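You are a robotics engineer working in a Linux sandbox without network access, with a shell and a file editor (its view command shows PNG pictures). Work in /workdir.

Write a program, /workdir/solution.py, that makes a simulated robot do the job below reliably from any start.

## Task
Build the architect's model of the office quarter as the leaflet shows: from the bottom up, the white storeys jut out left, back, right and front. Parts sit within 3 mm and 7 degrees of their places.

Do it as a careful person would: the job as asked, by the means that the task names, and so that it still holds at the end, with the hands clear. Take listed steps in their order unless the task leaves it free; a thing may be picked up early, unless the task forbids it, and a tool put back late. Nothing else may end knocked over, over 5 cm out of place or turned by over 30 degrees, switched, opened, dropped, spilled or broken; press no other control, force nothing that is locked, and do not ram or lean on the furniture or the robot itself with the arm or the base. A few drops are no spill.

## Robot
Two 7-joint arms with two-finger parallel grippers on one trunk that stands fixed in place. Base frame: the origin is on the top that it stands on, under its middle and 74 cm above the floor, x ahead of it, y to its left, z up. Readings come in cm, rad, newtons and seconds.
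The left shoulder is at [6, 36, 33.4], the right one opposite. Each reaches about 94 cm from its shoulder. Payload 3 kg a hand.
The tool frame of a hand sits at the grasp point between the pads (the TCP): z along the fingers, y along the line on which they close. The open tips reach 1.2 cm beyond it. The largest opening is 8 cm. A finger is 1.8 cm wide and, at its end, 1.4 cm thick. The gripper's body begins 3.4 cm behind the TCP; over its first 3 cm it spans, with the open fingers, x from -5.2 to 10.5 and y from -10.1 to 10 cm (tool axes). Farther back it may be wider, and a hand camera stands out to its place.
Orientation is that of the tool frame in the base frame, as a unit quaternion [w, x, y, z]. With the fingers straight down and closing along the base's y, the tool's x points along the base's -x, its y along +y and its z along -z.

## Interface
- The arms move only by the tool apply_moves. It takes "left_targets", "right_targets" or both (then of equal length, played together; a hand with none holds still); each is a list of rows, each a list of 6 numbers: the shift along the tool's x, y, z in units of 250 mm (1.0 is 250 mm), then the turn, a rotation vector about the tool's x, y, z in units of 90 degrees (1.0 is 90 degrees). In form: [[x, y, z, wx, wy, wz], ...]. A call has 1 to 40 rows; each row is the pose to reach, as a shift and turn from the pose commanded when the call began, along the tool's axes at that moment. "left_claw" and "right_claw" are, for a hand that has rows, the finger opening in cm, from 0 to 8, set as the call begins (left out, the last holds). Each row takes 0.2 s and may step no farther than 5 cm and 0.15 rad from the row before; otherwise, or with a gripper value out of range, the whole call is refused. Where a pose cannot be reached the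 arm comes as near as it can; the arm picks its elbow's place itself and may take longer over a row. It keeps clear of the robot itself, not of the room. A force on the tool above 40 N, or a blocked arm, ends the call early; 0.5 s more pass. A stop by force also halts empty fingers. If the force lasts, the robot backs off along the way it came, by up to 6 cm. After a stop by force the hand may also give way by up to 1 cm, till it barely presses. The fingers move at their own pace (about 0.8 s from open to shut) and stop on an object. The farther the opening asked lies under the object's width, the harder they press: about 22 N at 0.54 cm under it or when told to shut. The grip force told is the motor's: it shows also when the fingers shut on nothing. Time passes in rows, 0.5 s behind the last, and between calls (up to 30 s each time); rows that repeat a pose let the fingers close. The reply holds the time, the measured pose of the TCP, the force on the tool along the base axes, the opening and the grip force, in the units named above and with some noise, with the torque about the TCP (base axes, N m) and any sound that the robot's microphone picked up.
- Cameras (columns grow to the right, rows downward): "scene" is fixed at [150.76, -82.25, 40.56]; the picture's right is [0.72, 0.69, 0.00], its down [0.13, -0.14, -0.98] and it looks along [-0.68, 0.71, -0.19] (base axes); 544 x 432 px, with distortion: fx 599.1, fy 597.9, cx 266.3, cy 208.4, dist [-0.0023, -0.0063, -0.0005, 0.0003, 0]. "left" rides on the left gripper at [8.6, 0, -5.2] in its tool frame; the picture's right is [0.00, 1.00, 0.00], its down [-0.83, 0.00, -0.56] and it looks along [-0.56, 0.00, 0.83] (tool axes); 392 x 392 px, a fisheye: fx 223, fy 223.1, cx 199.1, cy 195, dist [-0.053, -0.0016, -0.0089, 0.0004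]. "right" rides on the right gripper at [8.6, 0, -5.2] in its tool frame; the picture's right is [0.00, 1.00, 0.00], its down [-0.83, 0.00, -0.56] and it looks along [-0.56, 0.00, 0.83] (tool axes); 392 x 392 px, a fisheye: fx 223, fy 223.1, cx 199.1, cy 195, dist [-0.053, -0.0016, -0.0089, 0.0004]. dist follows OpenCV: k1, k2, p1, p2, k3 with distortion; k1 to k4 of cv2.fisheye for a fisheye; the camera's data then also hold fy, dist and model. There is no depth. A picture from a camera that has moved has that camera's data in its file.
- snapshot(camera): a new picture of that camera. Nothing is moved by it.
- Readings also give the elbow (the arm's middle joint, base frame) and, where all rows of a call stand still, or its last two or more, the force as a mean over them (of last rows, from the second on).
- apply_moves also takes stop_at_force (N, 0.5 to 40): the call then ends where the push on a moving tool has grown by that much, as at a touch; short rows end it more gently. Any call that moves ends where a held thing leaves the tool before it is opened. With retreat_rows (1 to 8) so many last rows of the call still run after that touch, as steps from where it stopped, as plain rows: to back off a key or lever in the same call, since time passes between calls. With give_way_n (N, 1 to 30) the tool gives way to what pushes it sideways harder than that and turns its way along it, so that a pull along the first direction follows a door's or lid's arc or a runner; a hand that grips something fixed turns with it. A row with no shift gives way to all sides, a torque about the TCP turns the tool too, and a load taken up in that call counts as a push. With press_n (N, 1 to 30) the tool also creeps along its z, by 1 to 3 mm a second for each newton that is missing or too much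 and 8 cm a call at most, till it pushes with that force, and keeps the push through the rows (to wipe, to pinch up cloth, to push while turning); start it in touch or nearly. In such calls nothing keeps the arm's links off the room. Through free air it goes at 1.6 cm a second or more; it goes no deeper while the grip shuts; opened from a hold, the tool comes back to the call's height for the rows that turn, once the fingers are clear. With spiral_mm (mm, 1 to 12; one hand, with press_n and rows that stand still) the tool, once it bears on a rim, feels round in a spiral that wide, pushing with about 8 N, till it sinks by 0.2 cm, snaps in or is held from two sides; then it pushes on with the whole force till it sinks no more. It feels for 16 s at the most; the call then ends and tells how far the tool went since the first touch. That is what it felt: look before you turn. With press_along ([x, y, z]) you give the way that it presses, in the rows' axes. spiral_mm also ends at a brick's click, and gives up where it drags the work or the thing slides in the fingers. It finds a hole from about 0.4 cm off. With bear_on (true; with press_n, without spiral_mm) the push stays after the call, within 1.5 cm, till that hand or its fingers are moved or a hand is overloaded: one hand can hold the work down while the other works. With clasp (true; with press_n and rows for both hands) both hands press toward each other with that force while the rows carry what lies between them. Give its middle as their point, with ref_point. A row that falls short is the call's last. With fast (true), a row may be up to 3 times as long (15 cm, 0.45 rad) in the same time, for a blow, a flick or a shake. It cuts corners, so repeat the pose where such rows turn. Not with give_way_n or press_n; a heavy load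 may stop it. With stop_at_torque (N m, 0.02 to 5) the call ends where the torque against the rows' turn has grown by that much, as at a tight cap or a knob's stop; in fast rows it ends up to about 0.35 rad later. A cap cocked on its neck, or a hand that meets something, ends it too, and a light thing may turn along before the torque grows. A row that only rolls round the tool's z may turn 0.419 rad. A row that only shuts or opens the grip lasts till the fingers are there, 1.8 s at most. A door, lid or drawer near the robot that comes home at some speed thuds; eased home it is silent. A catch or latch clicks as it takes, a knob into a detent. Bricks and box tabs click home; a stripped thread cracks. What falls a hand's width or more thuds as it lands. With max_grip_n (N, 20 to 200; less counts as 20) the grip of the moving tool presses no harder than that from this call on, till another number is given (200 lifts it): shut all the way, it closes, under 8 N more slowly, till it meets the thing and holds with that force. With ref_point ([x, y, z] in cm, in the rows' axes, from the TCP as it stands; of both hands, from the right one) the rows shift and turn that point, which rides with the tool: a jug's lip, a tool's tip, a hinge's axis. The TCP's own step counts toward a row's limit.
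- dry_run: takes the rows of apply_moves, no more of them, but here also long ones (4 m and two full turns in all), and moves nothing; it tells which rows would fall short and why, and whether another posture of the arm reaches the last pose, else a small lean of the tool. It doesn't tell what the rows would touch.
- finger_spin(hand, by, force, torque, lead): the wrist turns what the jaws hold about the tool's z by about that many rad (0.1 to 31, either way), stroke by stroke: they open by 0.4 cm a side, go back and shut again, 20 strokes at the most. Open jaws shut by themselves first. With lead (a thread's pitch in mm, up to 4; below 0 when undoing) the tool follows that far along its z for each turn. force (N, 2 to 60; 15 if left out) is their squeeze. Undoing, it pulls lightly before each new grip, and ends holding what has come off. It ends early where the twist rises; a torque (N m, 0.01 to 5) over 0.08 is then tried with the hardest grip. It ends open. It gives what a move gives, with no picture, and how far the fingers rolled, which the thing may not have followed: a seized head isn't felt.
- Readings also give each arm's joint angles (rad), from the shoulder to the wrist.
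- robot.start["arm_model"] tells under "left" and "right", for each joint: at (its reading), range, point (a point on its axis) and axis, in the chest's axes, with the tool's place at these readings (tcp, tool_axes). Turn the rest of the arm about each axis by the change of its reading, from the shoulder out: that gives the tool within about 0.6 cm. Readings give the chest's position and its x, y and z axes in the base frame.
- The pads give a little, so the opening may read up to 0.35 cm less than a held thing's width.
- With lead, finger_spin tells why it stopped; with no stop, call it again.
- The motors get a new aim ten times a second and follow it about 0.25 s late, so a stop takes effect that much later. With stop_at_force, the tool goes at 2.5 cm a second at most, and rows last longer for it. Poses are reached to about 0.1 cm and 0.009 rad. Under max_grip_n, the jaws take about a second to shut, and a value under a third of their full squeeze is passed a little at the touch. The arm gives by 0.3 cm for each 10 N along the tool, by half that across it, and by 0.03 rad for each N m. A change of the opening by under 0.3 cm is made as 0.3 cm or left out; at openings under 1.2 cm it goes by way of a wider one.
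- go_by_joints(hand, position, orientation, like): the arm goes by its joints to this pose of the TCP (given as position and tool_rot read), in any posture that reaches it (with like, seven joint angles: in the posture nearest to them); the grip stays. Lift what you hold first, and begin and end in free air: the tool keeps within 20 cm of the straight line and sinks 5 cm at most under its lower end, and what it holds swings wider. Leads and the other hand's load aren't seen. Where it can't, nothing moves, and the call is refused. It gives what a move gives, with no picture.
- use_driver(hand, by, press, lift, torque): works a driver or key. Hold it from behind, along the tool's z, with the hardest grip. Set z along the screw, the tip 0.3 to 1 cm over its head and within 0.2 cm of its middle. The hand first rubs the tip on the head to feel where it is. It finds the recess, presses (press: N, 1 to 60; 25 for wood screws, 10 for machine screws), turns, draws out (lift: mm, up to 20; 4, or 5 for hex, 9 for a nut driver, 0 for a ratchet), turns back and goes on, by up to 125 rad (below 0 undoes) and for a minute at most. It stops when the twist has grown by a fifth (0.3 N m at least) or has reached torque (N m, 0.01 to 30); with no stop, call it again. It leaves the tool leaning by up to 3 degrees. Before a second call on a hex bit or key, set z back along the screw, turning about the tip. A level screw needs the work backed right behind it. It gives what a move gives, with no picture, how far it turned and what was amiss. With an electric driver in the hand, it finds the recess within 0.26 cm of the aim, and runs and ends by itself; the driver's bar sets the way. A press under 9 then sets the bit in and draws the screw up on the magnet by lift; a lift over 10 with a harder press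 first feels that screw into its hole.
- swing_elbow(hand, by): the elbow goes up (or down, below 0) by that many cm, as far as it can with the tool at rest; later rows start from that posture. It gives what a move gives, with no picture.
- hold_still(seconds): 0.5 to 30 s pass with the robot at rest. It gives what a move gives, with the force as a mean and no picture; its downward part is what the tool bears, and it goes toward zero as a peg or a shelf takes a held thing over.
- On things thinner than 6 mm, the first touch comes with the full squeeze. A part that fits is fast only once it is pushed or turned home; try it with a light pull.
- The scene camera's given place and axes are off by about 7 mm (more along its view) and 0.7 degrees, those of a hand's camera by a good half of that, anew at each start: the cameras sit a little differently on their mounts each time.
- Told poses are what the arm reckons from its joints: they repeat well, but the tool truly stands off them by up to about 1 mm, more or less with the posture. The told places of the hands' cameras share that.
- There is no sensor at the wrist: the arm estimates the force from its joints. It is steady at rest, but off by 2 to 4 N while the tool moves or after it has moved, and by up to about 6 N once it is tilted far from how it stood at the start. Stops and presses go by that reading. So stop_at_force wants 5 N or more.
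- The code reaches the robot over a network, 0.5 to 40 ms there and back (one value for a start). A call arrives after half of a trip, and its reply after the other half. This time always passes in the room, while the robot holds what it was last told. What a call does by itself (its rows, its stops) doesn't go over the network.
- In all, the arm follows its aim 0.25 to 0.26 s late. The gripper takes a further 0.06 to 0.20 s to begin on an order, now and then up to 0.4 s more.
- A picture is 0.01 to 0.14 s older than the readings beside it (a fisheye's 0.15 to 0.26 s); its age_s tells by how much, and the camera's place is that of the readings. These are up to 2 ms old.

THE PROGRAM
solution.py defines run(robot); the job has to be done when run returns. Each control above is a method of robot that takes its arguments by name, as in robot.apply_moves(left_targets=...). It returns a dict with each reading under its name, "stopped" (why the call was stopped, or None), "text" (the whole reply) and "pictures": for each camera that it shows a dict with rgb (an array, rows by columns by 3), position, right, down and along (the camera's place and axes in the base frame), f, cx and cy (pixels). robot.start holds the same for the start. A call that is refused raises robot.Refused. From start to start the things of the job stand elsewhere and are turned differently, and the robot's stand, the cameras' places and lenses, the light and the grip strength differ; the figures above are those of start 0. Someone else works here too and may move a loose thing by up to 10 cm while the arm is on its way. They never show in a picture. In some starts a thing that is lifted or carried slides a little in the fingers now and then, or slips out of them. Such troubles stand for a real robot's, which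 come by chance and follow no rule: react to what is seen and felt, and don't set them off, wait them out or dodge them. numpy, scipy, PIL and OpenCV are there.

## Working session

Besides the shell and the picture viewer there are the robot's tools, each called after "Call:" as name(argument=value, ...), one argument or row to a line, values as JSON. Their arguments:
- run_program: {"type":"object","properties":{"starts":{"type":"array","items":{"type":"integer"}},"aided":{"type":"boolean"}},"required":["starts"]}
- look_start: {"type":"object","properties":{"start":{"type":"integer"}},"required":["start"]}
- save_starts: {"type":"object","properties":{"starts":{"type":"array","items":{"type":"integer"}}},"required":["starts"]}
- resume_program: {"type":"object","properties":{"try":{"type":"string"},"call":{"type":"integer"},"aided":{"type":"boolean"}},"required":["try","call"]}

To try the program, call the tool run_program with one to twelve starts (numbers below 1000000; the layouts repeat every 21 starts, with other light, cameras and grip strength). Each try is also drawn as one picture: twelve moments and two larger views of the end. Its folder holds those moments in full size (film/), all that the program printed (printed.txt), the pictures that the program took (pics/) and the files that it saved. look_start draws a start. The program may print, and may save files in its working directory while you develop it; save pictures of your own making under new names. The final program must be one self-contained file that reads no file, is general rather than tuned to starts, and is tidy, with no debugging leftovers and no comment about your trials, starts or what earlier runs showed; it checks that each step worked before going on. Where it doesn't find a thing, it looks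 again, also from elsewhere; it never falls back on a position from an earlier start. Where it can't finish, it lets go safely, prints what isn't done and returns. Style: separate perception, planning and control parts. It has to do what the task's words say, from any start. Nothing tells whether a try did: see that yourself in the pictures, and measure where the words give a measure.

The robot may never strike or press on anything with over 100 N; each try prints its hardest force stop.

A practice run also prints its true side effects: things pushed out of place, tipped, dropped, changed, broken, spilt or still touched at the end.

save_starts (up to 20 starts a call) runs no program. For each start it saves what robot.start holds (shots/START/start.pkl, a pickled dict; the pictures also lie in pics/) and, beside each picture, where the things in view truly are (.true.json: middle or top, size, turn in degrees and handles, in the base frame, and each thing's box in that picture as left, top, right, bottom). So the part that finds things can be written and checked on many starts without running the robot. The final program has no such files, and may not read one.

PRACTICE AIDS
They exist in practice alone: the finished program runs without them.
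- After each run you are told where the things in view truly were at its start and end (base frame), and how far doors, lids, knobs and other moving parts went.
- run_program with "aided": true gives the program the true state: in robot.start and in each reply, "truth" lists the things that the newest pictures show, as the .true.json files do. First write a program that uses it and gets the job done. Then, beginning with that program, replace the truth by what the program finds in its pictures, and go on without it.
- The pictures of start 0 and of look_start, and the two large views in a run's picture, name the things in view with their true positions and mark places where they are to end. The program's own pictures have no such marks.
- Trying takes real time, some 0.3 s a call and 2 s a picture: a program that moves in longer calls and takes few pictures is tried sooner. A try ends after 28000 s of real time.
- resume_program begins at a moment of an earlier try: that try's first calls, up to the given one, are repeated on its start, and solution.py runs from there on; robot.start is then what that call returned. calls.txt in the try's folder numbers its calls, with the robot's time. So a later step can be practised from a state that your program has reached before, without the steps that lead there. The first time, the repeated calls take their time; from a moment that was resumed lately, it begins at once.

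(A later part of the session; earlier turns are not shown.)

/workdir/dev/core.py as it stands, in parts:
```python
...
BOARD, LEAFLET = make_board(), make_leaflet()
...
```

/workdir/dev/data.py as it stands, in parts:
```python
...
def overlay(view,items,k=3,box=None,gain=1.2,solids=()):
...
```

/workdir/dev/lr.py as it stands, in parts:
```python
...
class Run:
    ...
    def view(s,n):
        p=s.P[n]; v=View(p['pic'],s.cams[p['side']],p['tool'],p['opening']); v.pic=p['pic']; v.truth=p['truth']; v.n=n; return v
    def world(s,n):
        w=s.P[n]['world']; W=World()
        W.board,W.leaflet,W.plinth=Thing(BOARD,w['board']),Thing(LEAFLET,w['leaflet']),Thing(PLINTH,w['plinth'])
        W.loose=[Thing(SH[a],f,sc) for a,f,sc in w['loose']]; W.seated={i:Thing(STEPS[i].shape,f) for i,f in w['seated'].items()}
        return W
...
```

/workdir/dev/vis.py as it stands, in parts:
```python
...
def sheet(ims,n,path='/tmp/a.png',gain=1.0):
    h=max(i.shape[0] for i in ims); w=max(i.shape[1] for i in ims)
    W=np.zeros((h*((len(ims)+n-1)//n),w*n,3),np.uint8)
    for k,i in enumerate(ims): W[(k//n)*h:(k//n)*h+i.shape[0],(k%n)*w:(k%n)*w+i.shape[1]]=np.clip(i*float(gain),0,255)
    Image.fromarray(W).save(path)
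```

```bash
cd /workdir; sed -n 1,330p src/4_planning.py
```

```text
# ======================================================================================
# Planning
# ======================================================================================

POINTING_DOWN = np.diag([-1.0, 1.0, -1.0])
PAD_MIDDLE = 0.33
STAND_OFF = 7.0
HOVER, HIGH_HOVER, LONGEST_SLIDE = 1.2, 3.5, 2.4
LIFTS = 0.7, 1.5, 3.0
LEAST_GAP, CRUISE_GAP, CRUISE_FLOOR = 0.1, 1.5, 7.5
FREE_AIR, FREE_REACH = 36.0, 52.0
ROW_SHIFT, ROW_TURN = 4.5, 0.135
HANDOVER_COST, BLIND_COST, DETOUR_COST = 6.0, 8.0, 17.0

# The hand behind its fingers, in the tool frame and with a margin: palm, plug box, camera, its stalk and wrist.
HAND_BACK = Body.wrapped([
    Solid([(x * half, y * 10.4, z) for x in (-1, 1) for y in (-1, 1) for half, z in ((2.15, -3.3), (3.3, -10.5))]),
    Solid.box((-5.45, -2.0, -8.3), (-2.0, 2.0, -4.15)),
    Solid.box((6.9, -1.6, -8.5), (10.85, 1.6, -4.6)),
    Solid.box((2.0, -1.3, -10.3), (8.5, 1.3, -6.3)),
    Solid.box((-4.7, -9.8, -16.3), (4.7, 9.8, -10.5)),
    Solid.box((-5.2, -5.2, -27), (5.2, 5.2, -16.3))], 1.6)

# Balls that make up the forearm: each one's share of the way from the elbow to the wrist, and its bulge to the side.
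LINK_BALLS = ((0, 0), (0.25, 0), (0.5, 0), (0.75, 0), (1, 0), (0.54, 3.0), (0.77, 5.5), (1, 7.5))
LINK_RADIUS = 6.5

# The arms keep out of the room that the cameras do not survey, and off the side where the other one is parked.
UNSEEN = Body([Solid.box((-200, 65.3, 0), (200, 200, 200)), Solid.box((-200, -200, 0), (200, -65.3, 200)),
               Solid.box((-200, -200, 0), (-14.5, 200, 200))])
CROSS_REACH, SIDE_REACH = 35.0, 63.6


@lru_cache(maxsize=None)
def hand_body(opening):
    return Body.joined([Body.wrapped(finger_solids(opening), 0.5), HAND_BACK])


@lru_cache(maxsize=None)
def hand_corners(opening):
    return np.vstack([solid.corners for solid in finger_solids(opening)[::3] + HAND_BACK.solids])


class Grasp:
    """A way to hold a part: the tool's pose in the part's frame, and the width between the pads."""

    def __init__(self, shape, hold, width, cost=0.0, firm=True):
        self.shape, self.hold, self.width, self.cost, self.firm = shape, hold, width, cost, firm
        self.hand = hand_body(round(width, 1))

    @cached_property
    def fits(self):
        """Whether the hand touches the part with its pads only."""
        body, ajar = self.shape.body, hand_body(round(min(8.0, self.width + 0.6), 1))
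        return (body.gap(hand_body(round(self.width + 0.2, 1)), self.hold) > 0.02
                and all(body.gap(ajar, backed(self.hold, distance)) > 0.1 for distance in (0.7, 1.5, 3)))

    @cached_property
    def hides_trunk(self):
        """Whether the hand's camera sees a tree so much from above that the crown covers the trunk."""
        return self.shape is TREE and degrees_between(transform(self.hold, CAMERA_MOUNT[:3, 3]) - 0.7 * EZ, EZ) < 30


# An arm at a part that lies at a frame, with the opening for the way there and back.
Stance = namedtuple("Stance", "cost arm frame grasp opening")
# A part's way from where it is taken to where it is left, which is its seat or a free spot. With a
# handover, the meeting holds the stances of the giver and the taker.
Plan = namedtuple("Plan", "cost thing pick meeting drop seats")
# What a hand holds, with the grasp as it is now and as it was at first.
Load = namedtuple("Load", "thing grasp first_grasp")


class Arm:
    """An arm's kinematics, with its latest readings and what it holds."""

    def __init__(self, side, model, chest):
        self.side, self.camera = side, Camera()
        self.rest, self.limits = np.array(model["at"]), np.array(model["range"])
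        self.points, self.axes = transform(chest, model["point"]), np.array(model["axis"]) @ chest[:3, :3].T
        self.rest_tool = chest @ pose(model["tcp"], np.array(model["tool_axes"]).T)
        self.shoulder = self.points[0]
        self.outward = np.sign(self.shoulder[1])
        self.parking = pose(self.shoulder + (44, 11 * self.outward + 3, -3), turn(EZ, -90 * self.outward) @ POINTING_DOWN)
        self.tool = self.commanded = self.rest_tool
        self.joints, self.opening, self.squeeze, self.bearing, self.load = self.rest, 8.0, 0.0, 0.0, None

    def forward(self, joints):
        """For each row of joint angles the tool's rotation and position, and the joints' points and axes."""
        rotation, shift = np.tile(np.eye(3), (len(joints), 1, 1)), np.zeros((len(joints), 3))
        turns = Rotation.from_rotvec(((joints - self.rest)[..., None] * self.axes).reshape(-1, 3)).as_matrix().reshape(-1, 7, 3, 3)
        points, axes = np.zeros((2, len(joints), 7, 3))
        for joint in range(7):
            points[:, joint], axes[:, joint] = rotation @ self.points[joint] + shift, rotation @ self.axes[joint]
            rotation = rotation @ turns[:, joint]
            shift = points[:, joint] - rotation @ self.points[joint]
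        return rotation @ self.rest_tool[:3, :3], rotation @ self.rest_tool[:3, 3] + shift, points, axes

    def solve(self, tools, joints, rounds, raising=0.0):
        """Moves rows of joint angles towards tool poses, raising the elbow at a rate; also tells which arrived."""
        for _ in range(rounds):
            rotation, position, points, axes = self.forward(joints)
            error = np.c_[(tools[:, :3, 3] - position) / 40, Rotation.from_matrix(tools[:, :3, :3] @ rotation.transpose(0, 2, 1)).as_rotvec()]
            size = np.linalg.norm(error, axis=1)
            if size.max() < 0.004:
                break
            jacobian = np.concatenate([np.cross(axes, position[:, None] - points) / 40, axes], 2)
            pull = -raising * joints * (0, 0, 1, 0, 0, 0, 0) * np.clip(10 * size, 0, 1)[:, None]
            wanted = error * np.minimum(1, 0.3 / (size + 1e-9))[:, None] - np.einsum("njk,nj->nk", jacobian, pull)
            square = jacobian.transpose(0, 2, 1) @ jacobian + 0.002 * np.eye(6)
            joints = joints + pull + (jacobian @ np.linalg.solve(square, wanted[..., None]))[..., 0]
        return joints, size < 0.01

    def postures(self, tools):
        """Joint angles for tool poses, with the elbow up; also tells which poses they reach."""
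        joints = np.tile([0, 0.45, 0, 1.95, 0, 0.8, 0], (len(tools), 1))
        joints[:, 0] = np.radians(heading(tools[:, :3, 3] - self.shoulder)) * self.axes[0, 2]
        rotation, _, _, axes = self.forward(joints)
        joints[:, 6] = np.radians(wrapped_degrees(tool_yaw(tools[:, :3, :3]) - tool_yaw(rotation))) * np.sign(axes[:, 6, 2])
        joints, reached = self.solve(tools, joints, 16, 0.15)
        middle = self.limits[6].mean()
        joints[:, 6] = middle + np.radians(wrapped_degrees(np.degrees(joints[:, 6] - middle)))
        return joints, reached

    def slack(self, joints):
        """The least angle by which the joints stay off their limits and the elbow off its full stretch."""
        return np.minimum(np.minimum(joints - self.limits[:, 0], self.limits[:, 1] - joints).min(1), joints[:, 3] - 0.55)

    def links(self, joints):
        """The middles of balls that make up the elbow and the forearm."""
        _, _, points, axes = self.forward(joints)
        elbow, wrist = points[:, 3], points[:, 5]
        forearm = [elbow + share * (wrist - elbow) - bulge * axes[:, 5] for share, bulge in LINK_BALLS]
        return np.stack(forearm + [points[:, 2]], 1)

    @staticmethod
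    def links_clear(links, obstacles):
        return obstacles.distances(links.reshape(-1, 3), LINK_RADIUS).reshape(len(links), -1).min(1) >= LINK_RADIUS

    def strain(self, tools, obstacles):
        """A cost for each tool pose, without end where the arm cannot take it."""
        joints, reached = self.postures(tools)
        slack, links = self.slack(joints), self.links(joints)
        cost = 4 * (1 - slack / 0.7).clip(0) ** 2 + (1 - joints[:, 5] / 0.3).clip(0) + 0.3 * joints[:, 4] ** 2
        cost += (np.linalg.norm(tools[:, :2, 3] - self.shoulder[:2], axis=1) / 80) ** 2 + 0.03 * joints[:, 6] ** 2
        sides = np.c_[tools[:, 1, :3] @ hand_corners(8.0).T + tools[:, 1, 3:], links[:, :, 1] - LINK_RADIUS * self.outward]
        inside = ((-self.outward * sides).max(1) < CROSS_REACH) & ((self.outward * sides).max(1) < SIDE_REACH)
        return np.where(reached & (slack > 0.15) & inside & self.links_clear(links, obstacles), cost, np.inf)

    def can_follow(self, tools, obstacles):
        """Whether the arm gets through the tool poses from its present posture, no nearer to limits than it is now."""
        joints = [self.joints[None]]
        least = min(0.03, self.slack(joints[0])[0] - 0.02)
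        for tool in tools:
            step, reached = self.solve(tool[None], joints[-1], 5)
            if not reached[0] or self.slack(step)[0] < least:
                return False
            joints.append(step)
        gaps = obstacles.distances(self.links(np.vstack(joints)).reshape(-1, 3), LINK_RADIUS).reshape(len(joints), -1)
        return gaps.min() >= gaps[0].min() - 0.5

    @property
    def sag(self):
        """How far the elbow has wandered round from its highest place, as an angle of the upper arm."""
        return abs(self.joints[2] - self.postures(self.tool[None])[0][0, 2])

    @property
    def is_parked(self):
        return np.linalg.norm(twist_between(self.tool, self.parking) * (1, 1, 1, 10, 10, 10)) < 2

    @property
    def load_frame(self):
        return self.tool @ inverse(self.load.grasp.hold)

    def hold_at(self, frame):
        """Notes that the load is at a frame now."""
        thing, grasp, first_grasp = self.load
        self.load = Load(thing, Grasp(thing.shape, inverse(frame) @ self.tool, grasp.width), first_grasp)
        thing.move_to(frame)

    @property
    def holding(self):
        """The stance in which the arm holds its load now."""
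        return Stance(0.0, self, self.load_frame, self.load.grasp, None)

    def moving_body(self, opening=None):
        """The hand with its load, in the tool frame."""
        hand = hand_body(round(self.opening if opening is None else opening, 1))
        return Body.joined([hand, self.load.thing.shape.body.placed(inverse(self.load.grasp.hold))]) if self.load else hand

    def standing_body(self):
        """The hand with its load, and the forearm, where they are now."""
        balls = [Solid.box(link - LINK_RADIUS * 0.8, link + LINK_RADIUS * 0.8) for link in self.links(self.joints[None])[0]]
        return Body.joined([self.moving_body().placed(self.tool), Body(balls)])


def swing_vectors(rotations):
    """The rotation vectors that lean a tool from straight down to its direction."""
    along = rotations[..., 2]
    return unit(np.cross(-EZ, along)) * np.arccos(np.clip(-along[..., 2:], -1, 1))


def tool_yaw(rotations):
    upright = Rotation.from_rotvec(-swing_vectors(rotations)).as_matrix() @ rotations
    return heading(-upright[..., 0])


def eased(rows):
    """Shares of a way that takes so many rows at full speed, with slower rows at both ends."""
    for count in itertools.count(1):
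        steps = np.minimum(0.3 * np.minimum(np.arange(count) + 1, count - np.arange(count)), 1)
        if steps.sum() >= rows:
            return np.cumsum(steps) / steps.sum()


def leg(start, end, long_way=False, stride=ROW_SHIFT):
    """Tool poses from start to end; the tool turns about the vertical the short way round, or the long."""
    swings = swing_vectors(np.array([start[:3, :3], end[:3, :3]]))
    yaw = tool_yaw(start[:3, :3])
    spin = wrapped_degrees(tool_yaw(end[:3, :3]) - yaw)
    spin -= 360 * np.sign(spin) * long_way
    shift = end[:3, 3] - start[:3, 3]
    rows = max(np.linalg.norm(shift) / stride, (np.radians(abs(spin)) + np.linalg.norm(swings[1] - swings[0])) / ROW_TURN)
    return [pose(start[:3, 3] + share * shift, Rotation.from_rotvec(swings[0] + share * (swings[1] - swings[0])).as_matrix()
                 @ turn(EZ, yaw + share * spin) @ POINTING_DOWN) for share in eased(rows) if rows > 0.003]


@lru_cache(maxsize=None)
def grasps(shape):
    result = []
    for grip in shape.grips:
        for closing in [EY] if grip.closing is None else [grip.closing, -grip.closing]:
            for pitch, setback in itertools.product(range(0, 360, 15), grip.setbacks):
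                along = turn(closing, pitch) @ (EZ if closing[2] == 0 else EX)
                hold = pose(grip.point - (PAD_MIDDLE + setback) * along, np.c_[np.cross(closing, along), closing, along])
                result.append(Grasp(shape, hold, grip.width, grip.cost + 0.8 * setback, grip.firm))
    return result


def crowding(gap, comfort=0.8):
    return 3 * max(0.0, 1 - gap / comfort) ** 2


def approach(obstacles, tool, width, least=LEAST_GAP):
    """The cost of bringing the hand to a tool pose along its fingers and closing it there, with the best opening."""
    if obstacles.gap(hand_body(round(width, 1)), tool) < least:
        return np.inf, None
    options = [(np.inf, None)]
    for margin, cost in ((1.8, 0), (1.1, 0.4), (0.6, 1.5)):
        opening = round(min(8.0, width + margin), 1)
        hand = hand_body(opening)
        if cost < min(options)[0] and obstacles.gap(hand, tool) >= least:
            gap = min(obstacles.gap(hand, backed(tool, distance)) for distance in (0.5, 1.5, 3, 5, STAND_OFF))
            if gap >= least:
                options.append((cost + crowding(gap - least + LEAST_GAP), opening))
    return min(options)


@lru_cache(maxsize=None)
def pairings(give, take):
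    """Ways for two hands to hold a part at once, as cost, the taker's turn about the part and both openings."""
    options, giving = [], give.hand.placed(give.hold)
    for symmetry in give.shape.symmetries[::3 if give.shape.is_round else 1]:
        hold = symmetry @ take.hold
        if 55 < degrees_between(hold[:3, 2], give.hold[:3, 2]) < 140:
            cost, opening = approach(giving, hold, take.width, 0.35)
            more, release = approach(take.hand.placed(hold), give.hold, give.width, 0.35) if opening else (0, None)
            if release:
                options.append((cost + more + 0.7 * (1 - hold[:3, 0] @ give.hold[:3, 2]), symmetry, opening, release))
    return sorted(options, key=lambda option: option[0])


def rolled_level(shape, frame):
    """A round part's pose, turned about its own axis so that its y lies level."""
    level = np.cross(EZ, frame[:3, 2])
    if not shape.is_round or np.linalg.norm(level) < 0.02:
        return frame
    return pose(frame[:3, 3], np.c_[np.cross(unit(level), frame[:3, 2]), unit(level), frame[:3, 2]])


class Site:
    """The frames at which a part is taken or may be left, and the arms' stances there.

    The tool leans no more than the steepest angle, keeps the least gap, also when it is raised by each of the
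    rises, and should have the focus in sight.
    """

    def __init__(self, shape, frames, obstacles, steepest, costs=0.0, focus=None, least=LEAST_GAP, blind_cost=0.0,
                 rises=(1, 2.5, 4, 6)):
        self.shape, self.frames, self.obstacles, self.steepest, self.costs = shape, frames, obstacles, steepest, costs
        self.focus, self.least, self.blind_cost, self.rises = focus, least, blind_cost, rises
        self.stances, self.approaches, self.variant_costs = {}, {}, {}

    def lean_costs(self, grasp):
        lean = degrees_between(self.frames[:, :3, :3] @ grasp.hold[:3, 2], -EZ)
        costs = (lean / 30) ** 2 + lean / 40 + self.costs + self.blind_cost * grasp.hides_trunk
        return np.where(lean <= self.steepest, costs, np.inf)

    def open_costs(self, grasp):
        """The lean costs, without end where a corner of the hand would be too near to something."""
        if grasp not in self.variant_costs:
            costs = self.variant_costs[grasp] = self.lean_costs(grasp)
            variants, corners = np.flatnonzero(np.isfinite(costs)), hand_corners(round(min(8.0, grasp.width + 0.6), 1))
            if len(variants):
                points = np.vstack([transform(tool, corners) for tool in self.frames[variants] @ grasp.hold])
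                costs[variants[self.obstacles.distances(points, 0.2).reshape(len(variants), -1).min(1) < self.least]] = np.inf
        return self.variant_costs[grasp].copy()

    def approach(self, grasp, variant):
        key = grasp, variant
        if key not in self.approaches:
            tool = self.frames[variant] @ grasp.hold
            cost, opening = approach(self.obstacles, tool, grasp.width, self.least)
            if opening and any(self.obstacles.gap(grasp.hand, raised(tool, rise)) < self.least for rise in self.rises):
                cost = np.inf
            if cost < np.inf and self.focus is not None:
                for height, blind_cost in ((2.0, 3.0), (0.0, 0.7)):
                    eye = transform(raised(tool, height), CAMERA_MOUNT[:3, 3])
                    cost += blind_cost * any(solid.hides(eye, self.focus[None])[0] for solid in self.obstacles.solids)
            self.approaches[key] = cost, opening
        return self.approaches[key]

    def stance(self, arm, grasp):
        """The arm's cheapest stance with a grasp; its cost is without end if there is none."""
        key = arm, grasp
        if key not in self.stances:
            best, costs = Stance(np.inf, arm, None, grasp, None), self.open_costs(grasp)
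            variants = np.flatnonzero(np.isfinite(costs))
            if len(variants):
                tools = self.frames[variants] @ grasp.hold
                strains = arm.strain(np.r_[tools, [backed(tool, STAND_OFF) for tool in tools]], self.obstacles)
```

```bash
cd /workdir; grep -n "^46[3-6]\b\|^ *46[3-6]" runs/019_start84/calls.txt | cut -c1-900; ls runs/019_start84 | grep -v "^v" ; ls runs/019_start84/film; sed -n 340,357p src/2_kit.py; grep "layout" runs/019_start84/log.txt
```

```text
463:463 919.6 s go_by_joints
464:464 924.3 s apply_moves
465:465 926.3 s apply_moves
466:466 926.3 s snapshot
calls.txt
film
film.png
log.txt
pics
printed.txt
solution.py
00_0s.png
01_34s.png
02_81s.png
03_110s.png
04_195s.png
05_249s.png
06_347s.png
07_434s.png
08_603s.png
09_755s.png
10_984s.png
11_1058s.png

def make_leaflet():
    """The leaflet on its stand, with its origin in the middle of its lower edge and z up its page."""
    shape = Shape("leaflet", 1, 1.2)
    shape.add_box((-21, 0, 0), (21, 0.4, 29.7), "paper", spots=False)
    shape.add_spots([(x, 0, z) for x in np.linspace(-20, 20, 9) for z in (0.6, 1.2)], -EY, "paper")
    shape.add_spots([(x, 0, z) for x in (-20.3, 20.3) for z in np.linspace(3, 24, 8)], -EY, "paper")
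    shape.add_panel((12.08, 0, 4.45), EX * 4.38, EZ * 3.45, "plan", "paper")
    for x, z, paint in [(14, 6.6, "navy"), (15.3, 6.6, "navy"), (14.9, 2.4, "teal"), (8.5, 2.4, "green"), (9.8, 2.8, "green")]:
        shape.add_spots([(x, 0, z)] * 2, -EY, paint)
    shape.finish()
    shape.anchor = np.zeros(3)
    page = shape.corners @ LEAFLET_LEAN.T
    shape.solids = [Solid(np.r_[page, page * (1, 1, 0) - EZ * LEAFLET_FOOT] @ LEAFLET_LEAN)]
    return shape


BOARD, LEAFLET = make_board(), make_leaflet()
[244 c59 p25] layout [53.48 12.82  0.01] lean 0.1 yaw 90.0 [24.29 26.57  0.69] lean 30.1 yaw 94.4
```

```bash
cd /workdir; grep -h "scan leaflet\|layout" runs/019_start84/log.txt runs/018_start75/log.txt runs/017_start42/log.txt| cut -c1-170; grep -H "] layout" runs/019_*/log.txt | cut -c1-150; grep -n "def find_layout" -B2 -A16 src/3_perception.py; grep -n "^def scan" -A45 src/3_perception.py; cd dev; cat > t_x.py <<'EOF'
from lr import *
ims=[]
for d in ('019_start84','018_start75'):
    r=Run(d); W=r.world(40)
    for n in (0,1):
        ims.append(overlay(r.view(n),[(LEAFLET,W.leaflet.frame),(BOARD,W.board.frame)],1.5,None) if 0 else overlay(r.view(n),[(LEAFLET,W.leaflet.frame),(BOARD,W.board.frame)],2,None))
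vis.sheet(ims,2)
EOF
python3 t_x.py
```

```text
[36 c8 p2] scan leaflet 0.29 [24.31 26.51  0.68] lean 30.0 yaw 94.4 0.7s
[244 c59 p25] layout [53.48 12.82  0.01] lean 0.1 yaw 90.0 [24.29 26.57  0.69] lean 30.1 yaw 94.4
[63 c9 p2] scan leaflet 0.38 [19.53  7.22  0.67] lean 30.0 yaw 93.8 1.0s
[383 c60 p25] layout [52.96  6.08 -0.01] lean 0.0 yaw 90.1 [20.36  3.71  0.67] lean 30.0 yaw 94.0
[49 c8 p2] scan leaflet 0.42 [33.96 21.12  0.71] lean 30.2 yaw 95.3 1.1s
[289 c59 p25] layout [53.54 12.77  0.06] lean 0.1 yaw 89.9 [33.8  20.94  0.66] lean 30.0 yaw 94.5
runs/019_start100/log.txt:[235 c58 p25] layout [52.83 15.39 -0.06] lean 0.1 yaw 89.9 [30.37  5.8   0.61] lean 29.7 yaw 79.4
runs/019_start84/log.txt:[244 c59 p25] layout [53.48 12.82  0.01] lean 0.1 yaw 90.0 [24.29 26.57  0.69] lean 30.1 yaw 94.4
runs/019_start86/log.txt:[253 c60 p25] layout [53.26 13.27  0.01] lean 0.1 yaw 91.1 [30.8   4.69  0.63] lean 29.9 yaw 97.3
runs/019_start87/log.txt:[252 c60 p25] layout [53.86 12.73  0.02] lean 0.1 yaw 90.3 [32.53  2.42  0.7 ] lean 30.1 yaw 90.3
runs/019_start89/log.txt:[239 c58 p25] layout [52.9  12.08  0.11] lean 0.1 yaw 89.4 [31.38  9.04  0.72] lean 30.1 yaw 90.4
runs/019_start91/log.txt:[252 c60 p25] layout [53.48 12.77  0.02] lean 0.1 yaw 90.0 [29.46  7.43  0.71] lean 30.2 yaw 91.1
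runs/019_start92/log.txt:[236 c58 p25] layout [48.64 18.63 -0.08] lean 0.1 yaw 90.9 [29.9   6.5   0.56] lean 29.6 yaw 88.4
runs/019_start93/log.txt:[236 c60 p25] layout [53.74  7.86  0.  ] lean 0.2 yaw 87.8 [33.74  7.74  0.61] lean 29.5 yaw 90.2
runs/019_start95/log.txt:[250 c60 p25] layout [53.55 12.7  -0.08] lean 0.2 yaw 90.0 [34.79 10.76  0.55] lean 29.3 yaw 92.8
runs/019_start99/log.txt:[240 c58 p25] layout [53.29 10.26 -0.  ] lean 0.1 yaw 93.4 [30.09  8.04  0.63] lean 29.8 yaw 93.3
681-        return self.plinth.frame @ STEPS[index].place
682-
683:    def find_layout(self, views, middle):
684-        """Finds the plinth, the board and the leaflet in pictures from high up. Tells whether it did."""
685-        level = belief((3, 3, 0.05), (0.1, 0.1, 5))
686-        plinth = scan(PLINTH, yaws(3), (*middle, BOARD_TOP + PLINTH.anchor[2]), (15, 24), views, [], level)
687-        if plinth.score < DOUBTFUL:
688-            return False
689-        self.plinth = Thing(PLINTH, plinth.frame)
690-        for camera in {view.camera for view in views}:
691-            camera.take_white(plinth.frame, views)
692-        across = np.vstack([yaws(1.5, 66, 115), yaws(1.5, -114, -65)])
693-        board = scan(BOARD, across, (*self.plinth.centre[:2], BOARD.anchor[2]), (9, 15), views, self.plinth.body.solids, level)
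694-        self.board = Thing(BOARD, board.frame)
695-        self.turn_board(views)
696-        behind = self.board.centre * (1, 1, 0) + (-24, 0, LEAFLET_FOOT)
697-        leaflet = scan(LEAFLET, yaws(2, 60, 121) @ LEAFLET_LEAN, behind, (9, 27), views, [], belief((3, 3, 0.1), (1, 1, 5)))
698-        self.leaflet = Thing(LEAFLET, leaflet.frame)
699-        return min(board.score, leaflet.score) > DOUBTFUL / 2
634:def scan(shape, rotations, middle, reach, views, solids, prior):
635-    """The best fit of a large thing whose anchor lies at the height of a middle, and within reach of it."""
636-    scores, anchors = best_poses(shape, rotations, grid(middle, reach, 3.0), 1.2, 0.6, views)
637-    fits = [fit(shape, anchored(shape, anchors[index], rotations[index]), views, solids, prior, (8, 6, 4, 3, 2, 2))
638-            for index in np.argsort(-scores)[:6]]
639-    return best_of(fits)
640-
641-
642-class Thing:
643-    """A shape at a pose, with the score of the fit that put it there and how often it has been set down."""
644-
645-    def __init__(self, shape, frame, score=SURE):
646-        self.shape, self.score, self.moves = shape, score, 0
647-        self.move_to(frame)
648-
649-    def move_to(self, frame):
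650-        self.frame = pose(frame[:3, 3], Rotation.from_matrix(frame[:3, :3]).as_matrix())
651-        self.body, self.centre = self.shape.body.placed(self.frame), transform(self.frame, self.shape.centre)
652-
653-
654-class World:
655-    """What is known of the things on the table: the layout, the loose parts and the model so far."""
656-
657-    def __init__(self):
658-        self.board = self.leaflet = self.plinth = None
659-        self.loose, self.seated, self.phantoms, self.lost = [], {}, [], []
660-        self.leaning = set()
661-
662-    @property
663-    def things(self):
664-        return [thing for thing in (self.board, self.leaflet, self.plinth, *self.seated.values(), *self.loose) if thing]
665-
666-    def solids(self, without=None):
667-        return [solid for thing in self.things if thing is not without for solid in thing.body.solids]
668-
669-    def unseat(self, index):
670-        self.leaning.discard(index)
671-        return self.seated.pop(index)
672-
673-    def stack_tops(self):
674-        """The seated steps that carry no other part yet."""
675-        return sorted(set(self.seated) - {STEPS[index].carrier for index in self.seated})
676-
677-    def near_model(self, point):
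678-        return bool(self.seated) and self.plinth.body.distances(np.array([[*point[:2], PLINTH_TOP]]), 5.0)[0] < 5.0
679-
```

View /tmp/a.png

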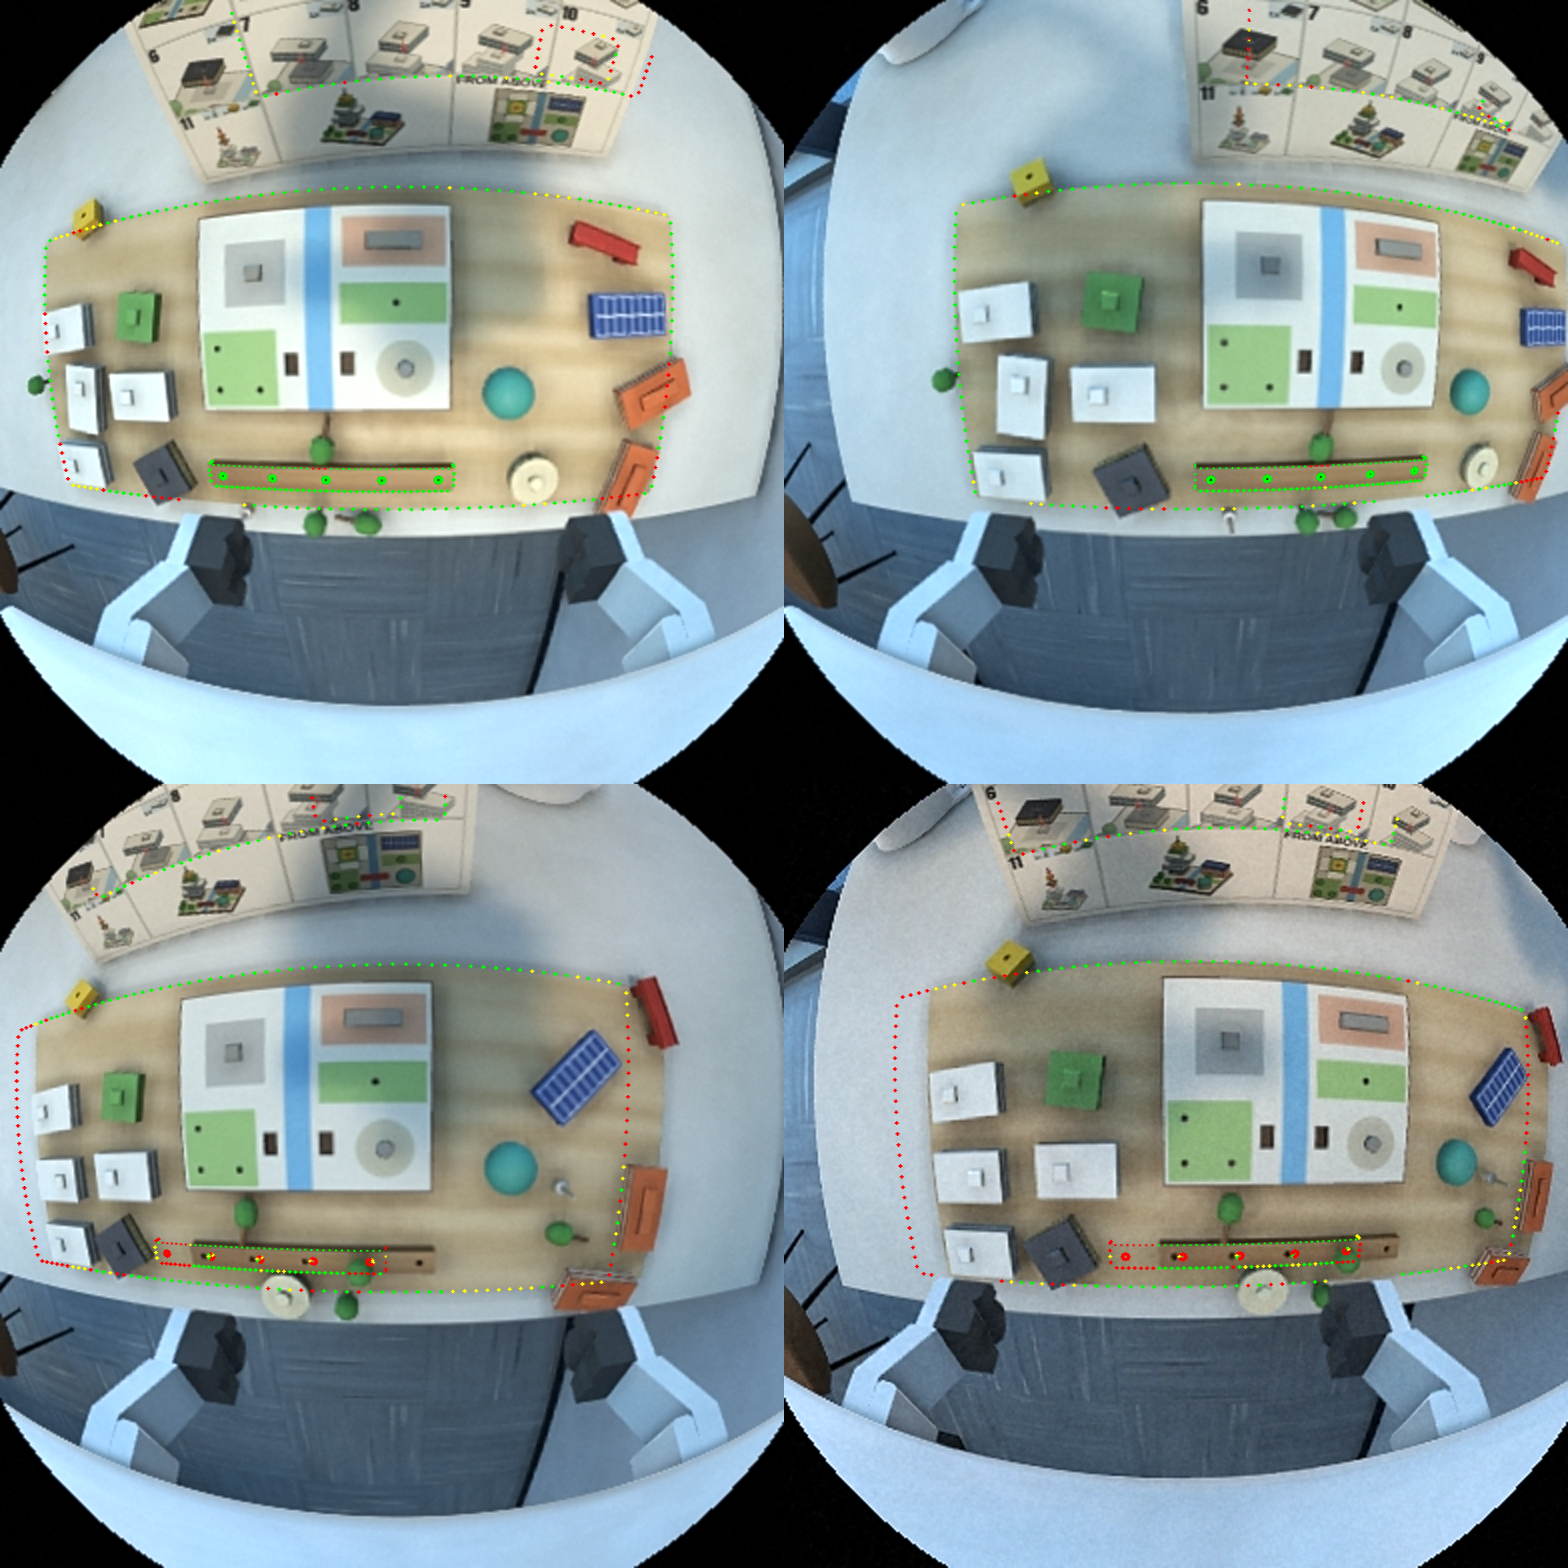

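```bash
cd /workdir; sed -n 1,200p src/2_kit.py; sed -n 322,340p src/2_kit.py
```

```text
# ======================================================================================
# The kit: shapes of the parts and the leaflet's steps
# ======================================================================================

# Paints as (brightness, warmth, greenness) against the plinth's grey, see colour_tones().
PAINTS = {
    "grey": (0.0, 0.0, 0.0), "river": (-0.29, -0.31, 0.07), "lawn": (-0.31, 0.09, 0.275),
    "plot": (-0.26, -0.02, 0.0), "clay": (-0.29, 0.175, -0.05), "sand": (-0.2, 0.06, 0.03),
    "hole": (-1.8, 0.1, 0.0), "walnut": (-1.2, 0.2, -0.02), "board": (-0.35, 0.15, 0.026),
    "rack": (-0.7, 0.25, 0.02), "paper": (-0.25, 0.075, 0.0), "white": (-0.05, -0.045, 0.002),
    "glass": (-1.0, -0.13, 0.02), "slate": (-1.05, -0.055, -0.034), "lit": (-0.8, 0.3, 0.1),
    "orange": (-0.9, 0.45, -0.11), "pane": (-0.6, 0.1, 0.0), "navy": (-0.95, -0.35, -0.09),
    "cream": (-0.35, 0.085, 0.046), "teal": (-0.8, -0.28, 0.31), "red": (-1.1, 0.46, -0.4),
    "green": (-0.85, 0.07, 0.39), "leaf": (-0.95, 0.04, 0.51), "yellow": (-0.65, 0.49, 0.33),
    "bark": (-1.0, 0.25, 0.0), "steel": (-0.4, 0.0, -0.01),
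    "mirror": (-0.5, 0.05, 0.005), "plan": (-0.8, 0.08, 0.06), "cell": (-1.1, -0.48, -0.11), "wire": (-0.35, -0.18, -0.04),
}
PAINT_INDEX = {name: index for index, name in enumerate(PAINTS)}
UNKNOWN_PAINT = -1

# A place to pinch a part. For a round part closing is None: any direction across its axis.
# The pads' middles may stay short of the point by each of the setbacks. A grip that is not firm
# only serves to take the part to a roomier spot.
Grip = namedtuple("Grip", "point closing width cost setbacks firm", defaults=[True])


class Shape:
    """A rigid thing: convex solids, edges and outlines to look for, painted spots and grips.

    Each edge sample holds, for the two faces that meet there, the normal, the paint and a vector
    across the face to its next feature.
    """

    def __init__(self, name, symmetry=1, spacing=0.4):
        self.name, self.symmetry, self.spacing = name, symmetry, spacing
        self.solids, self.outlines, self.grips, self.skin_rows = [], [], [], []
        self.edge_rows, self.spot_rows = [], []

    @property
    def is_round(self):
        return self.symmetry == 0

    @property
    def is_peg(self):
        return self.is_round and bool(np.ptp(self.corners[:, 2]) > np.ptp(self.corners[:, 0]))

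    def along(self, start, end, margin=0.25):
        length = np.linalg.norm(np.subtract(end, start))
        count = max(1, int(round((length - 2 * margin) / self.spacing)))
        steps = (margin + (np.arange(count) + 0.5) / count * (length - 2 * margin)) / length
        return np.asarray(start) + steps[:, None] * np.subtract(end, start)

    def add_edge(self, points, tangent, normals, across, paints, weight=1.0):
        paints = [PAINT_INDEX[paint] for paint in paints]
        self.edge_rows += [(point, tangent, normals, across, paints, weight) for point in points]

    def add_spots(self, points, normal, paint):
        self.spot_rows += [(point, normal, PAINT_INDEX[paint]) for point in points]

    def add_box(self, low, high, paint, glazed=0.0, spots=True):
        """A box. Up to the height that is glazed, only a narrow rim of its sides has the paint."""
        low, high = np.array(low, float), np.array(high, float)
        self.solids.append(Solid.box(low, high))
        size, axes = high - low, np.eye(3)
        for (a, b), side_a, side_b in itertools.product([(0, 1), (0, 2), (1, 2)], (-1, 1), (-1, 1)):
            run = 3 - a - b
            start = low.copy()
            start[a], start[b] = (low, high)[side_a > 0][a], (low, high)[side_b > 0][b]
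            for point in self.along(start, start + axes[run] * size[run], min(0.25, size[run] / 4)):
                rim = 0.28 if glazed and point[2] <= glazed else np.inf
                across = [-side_b * axes[b] * min(rim, size[b]), -side_a * axes[a] * min(rim if b < 2 else np.inf, size[a])]
                self.add_edge([point], axes[run], [side_a * axes[a], side_b * axes[b]], across, [paint, paint])
        for axis, side in itertools.product(range(3 if spots else 0), (-1, 1)):
            shares = [(np.arange(n) + 0.5) / n for n in np.clip(np.round(size / 1.1), 1, 6)]
            shares[axis] = [float(side > 0)]
            points = low + size * list(itertools.product(*shares))
            self.add_spots(points[(axis == 2) | (points[:, 2] > glazed)], side * axes[axis], paint)

    def add_round(self, profile, paint, weight=1.0, sides=32):
        """A convex body of revolution about z, from (radius, height) pairs."""
        self.solids.append(Solid.lathe(profile))
        self.outlines.append((Solid.lathe(profile, sides).corners, PAINT_INDEX[paint], weight))
        closed = [(0, profile[0][1])] + list(profile) + [(0, profile[-1][1])]
        for (r0, z0), (r1, z1) in zip(closed, closed[1:]):
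            self.skin_rows += [(r0, 0, z) for z in np.arange(z0, z1, 0.5)]
            radius = (r0 + r1) / 2 if z0 != z1 else 0.7 * max(r0, r1)
            count = int(round(2 * np.pi * radius * np.hypot(r1 - r0, z1 - z0) / 0.35))
            for angle in np.arange(min(count, 20)) * 2 * np.pi / max(1, min(count, 20)):
                out = np.array([np.cos(angle), np.sin(angle), 0])
                self.add_spots([out * radius + EZ * (z0 + z1) / 2], unit(out * (z1 - z0) + EZ * (r0 - r1)), paint)

    def ring(self, centre, radius):
        count = max(8, int(round(2 * np.pi * radius / self.spacing)))
        for angle in np.arange(count) * 2 * np.pi / count:
            out = np.array([np.cos(angle), np.sin(angle), 0])
            yield np.asarray(centre) + radius * out, out, np.cross(EZ, out)

    def add_rim(self, radius, height, top, side):
        """The sharp edge between a round body's top and its side."""
        for point, out, tangent in self.ring((0, 0, height), radius):
            self.add_edge([point], tangent, [EZ, out], [-0.6 * radius * out, -0.6 * EZ], [top, side], 0.7)

    def add_disc(self, centre, radius, paint, ground, normal=EZ):
        for point, out, tangent in self.ring(centre, radius):
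            self.add_edge([point], tangent, [normal, normal], [-2 * radius * out, out], [paint, ground])

    def add_panel(self, centre, half_a, half_b, paint, ground, ends=True):
        """A painted rectangle that faces along half_a x half_b."""
        centre, half_a, half_b = (np.array(v, float) for v in (centre, half_a, half_b))
        normal = unit(np.cross(half_a, half_b))
        for run, out in [(half_a, half_b), (half_a, -half_b), (half_b, half_a), (half_b, -half_a)][:4 if ends else 2]:
            points = self.along(centre + out - run, centre + out + run, min(0.25, np.linalg.norm(run) / 2))
            self.add_edge(points, unit(run), [normal, normal], [-2 * out, unit(out)], [paint, ground])

    def add_windows(self, middle, half, height, rows, paint, wall):
        """Rows of windows round the four sides of a box, up to a height."""
        pitch = (height - 0.16) / rows
        for row, out in itertools.product(range(rows), (EX, EY, -EX, -EY)):
            centre = middle + out * (*half, 0) + EZ * (0.08 + (row + 0.475) * pitch)
            self.add_panel(centre, np.cross(EZ, out) * (half[0] - 0.19, half[1] - 0.19, 0), EZ * 0.285 * pitch, paint, wall)

    def add_stud(self, centre, half, paint, weight=0.5):
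        """A chamfered stud; half is its radius, or its half length and half width."""
        layers = [(0, 0), (0, STUD_HEIGHT - 0.18), (0.18, STUD_HEIGHT)]
        if np.isscalar(half):
            corners = Solid.lathe([(half - inset, z) for inset, z in layers]).corners
        else:
            corners = np.array([(sx * (half[0] - inset), sy * (half[1] - inset), z)
                                for inset, z in layers for sx in (-1, 1) for sy in (-1, 1)])
        self.solids.append(Solid(corners + centre))
        self.outlines.append((corners + centre, PAINT_INDEX[paint], weight))

    def add_socket(self, half, paint):
        if np.isscalar(half):
            self.add_disc((0, 0, 0), half, paint, paint, -EZ)
        else:
            self.add_panel((0, 0, 0), EY * half[1], EX * half[0], paint, paint)

    def buried(self, points, depth):
        return np.any([solid.distance(points) < -depth for solid in self.solids], axis=0)

    def finish(self, main_paint=None):
        """Packs the samples into arrays, without those at the joints between solids."""
        columns = [np.array(column) for column in zip(*self.edge_rows)] or \
            [np.zeros((0,) + size, kind) for size, kind in
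             [((3,), float), ((3,), float), ((2, 3), float), ((2, 3), float), ((2,), int), ((), float)]]
        points, _, normals, across = columns[:4]
        joint = np.zeros(len(points), bool)
        for face in range(2):
            joint |= self.buried(points + 0.05 * normals[:, face] + 0.05 * unit(across[:, face]), 0.01)
        self.edge_points, self.edge_tangents, self.edge_normals, self.edge_across, self.edge_paints, \
            self.edge_weights = (column[~joint] for column in columns)
        points, normals, paints = (np.array(column) for column in zip(*self.spot_rows))
        free = ~self.buried(points + 0.05 * normals, 0.0)
        self.spot_points, self.spot_normals, self.spot_paints = points[free], normals[free], paints[free]
        self.corners = np.vstack([solid.corners for solid in self.solids])
        self.centre = (self.corners.min(0) + self.corners.max(0)) / 2
        self.radius = np.linalg.norm(self.corners - self.centre, axis=1).max()
        self.anchor = self.solids[0].centre
        self.main_paint = PAINT_INDEX.get(main_paint, np.bincount(self.spot_paints).argmax())
        self.skin = np.vstack([self.corners, self.edge_points[::2], *self.skin_rows])
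        return self

    @cached_property
    def body(self):
        return Body(self.solids, self.skin)

    @cached_property
    def symmetries(self):
        """The turns about its own z that leave the shape as it is."""
        return np.array([pose(rotation=rotation) for rotation in yaws(360 / (self.symmetry or 24))])


STUD_HEIGHT = 0.7
STUD, LONG_STUD = (0.75, 0.75), (2.5, 0.75)
BOARD_TOP, RACK_TOP, PLINTH_TOP = 0.9, 2.4, 1.8
TOWER_SITE, WING_SITE, HALL_SITE, BRIDGE_SITE = (-6.0, 3.5), (6.8, 6.0), (7.8, -5.5), (0.0, -5.0)
TREE_SITES = [(7.0, 0.4), (-10.0, -7.4), (-10.0, -3.4), (-5.8, -7.4)]
PEG_RADIUS, HOLE_RADIUS = 0.27, 0.3
PEG_TIP = [(0.14, 0), (0.23, 0.14), (PEG_RADIUS, 0.35)]
TREE_DEPTH, BRIDGE_DEPTH, SPIRE_DEPTH = 1.1, 1.1, 0.9
LEAFLET_LEAN, LEAFLET_FOOT = turn(EX, -30), 0.68


def make_block(name, size, paint, symmetry, stud=STUD, socket=STUD, windows=None, jut=0.0):
    """A block with its socket at the origin; it juts out along x by so much more than the other way.

    Its windows are given as the height that they fill, the number of rows and their paint.
    """
    shape = Shape(name, symmetry)
    half = np.array(size[:2]) / 2
    low, high = (jut / 2 - half[0], -half[1], 0), (jut / 2 + half[0], half[1], size[2])
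    shape.add_box(low, high, paint, glazed=windows[0] if windows else 0)
    if windows:
        shape.add_windows((jut / 2, 0, 0), half, *windows, paint)
    shape.add_socket(np.add(socket, 0.07), paint)
    if stud:
        shape.add_stud((0, 0, size[2]), stud, paint)
    for axis, closing in enumerate(np.eye(3)):
        offsets = [[0] if other in (axis, 2) else [step for step in (0, -1.2, 1.2, -2.4, 2.4) if abs(step) < half[other] - 0.4]
    for site, half in [(TOWER_SITE, STUD), (WING_SITE, LONG_STUD), (HALL_SITE, 0.75)]:
        shape.add_stud((*site, PLINTH_TOP), half, "plot", 0.2)
    return shape.finish()


def make_board():
    """The board that the kit lies on, with the rack for the trees and the spire. To the hands its holes are one slot."""
    shape = Shape("board", 1, 1.2)
    shape.add_box((-37, -16, 0), (37, 16, BOARD_TOP), "board")
    shape.spacing = 0.6
    shape.add_box((-12.5, -13.2, BOARD_TOP), (12.5, -10.8, RACK_TOP), "rack")
    for x in 5.5 * np.arange(-2, 3):
        shape.add_disc((x, -12, RACK_TOP), 0.3, "hole", "rack")
    shape.finish()
    shape.solids[1:] = [Solid.box((-12.5, y - 0.4, 0), (12.5, y + 0.4, top)) for y, top in
                        [(-12.8, RACK_TOP), (-12, RACK_TOP - TREE_DEPTH), (-11.2, RACK_TOP)]]
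    return shape
```

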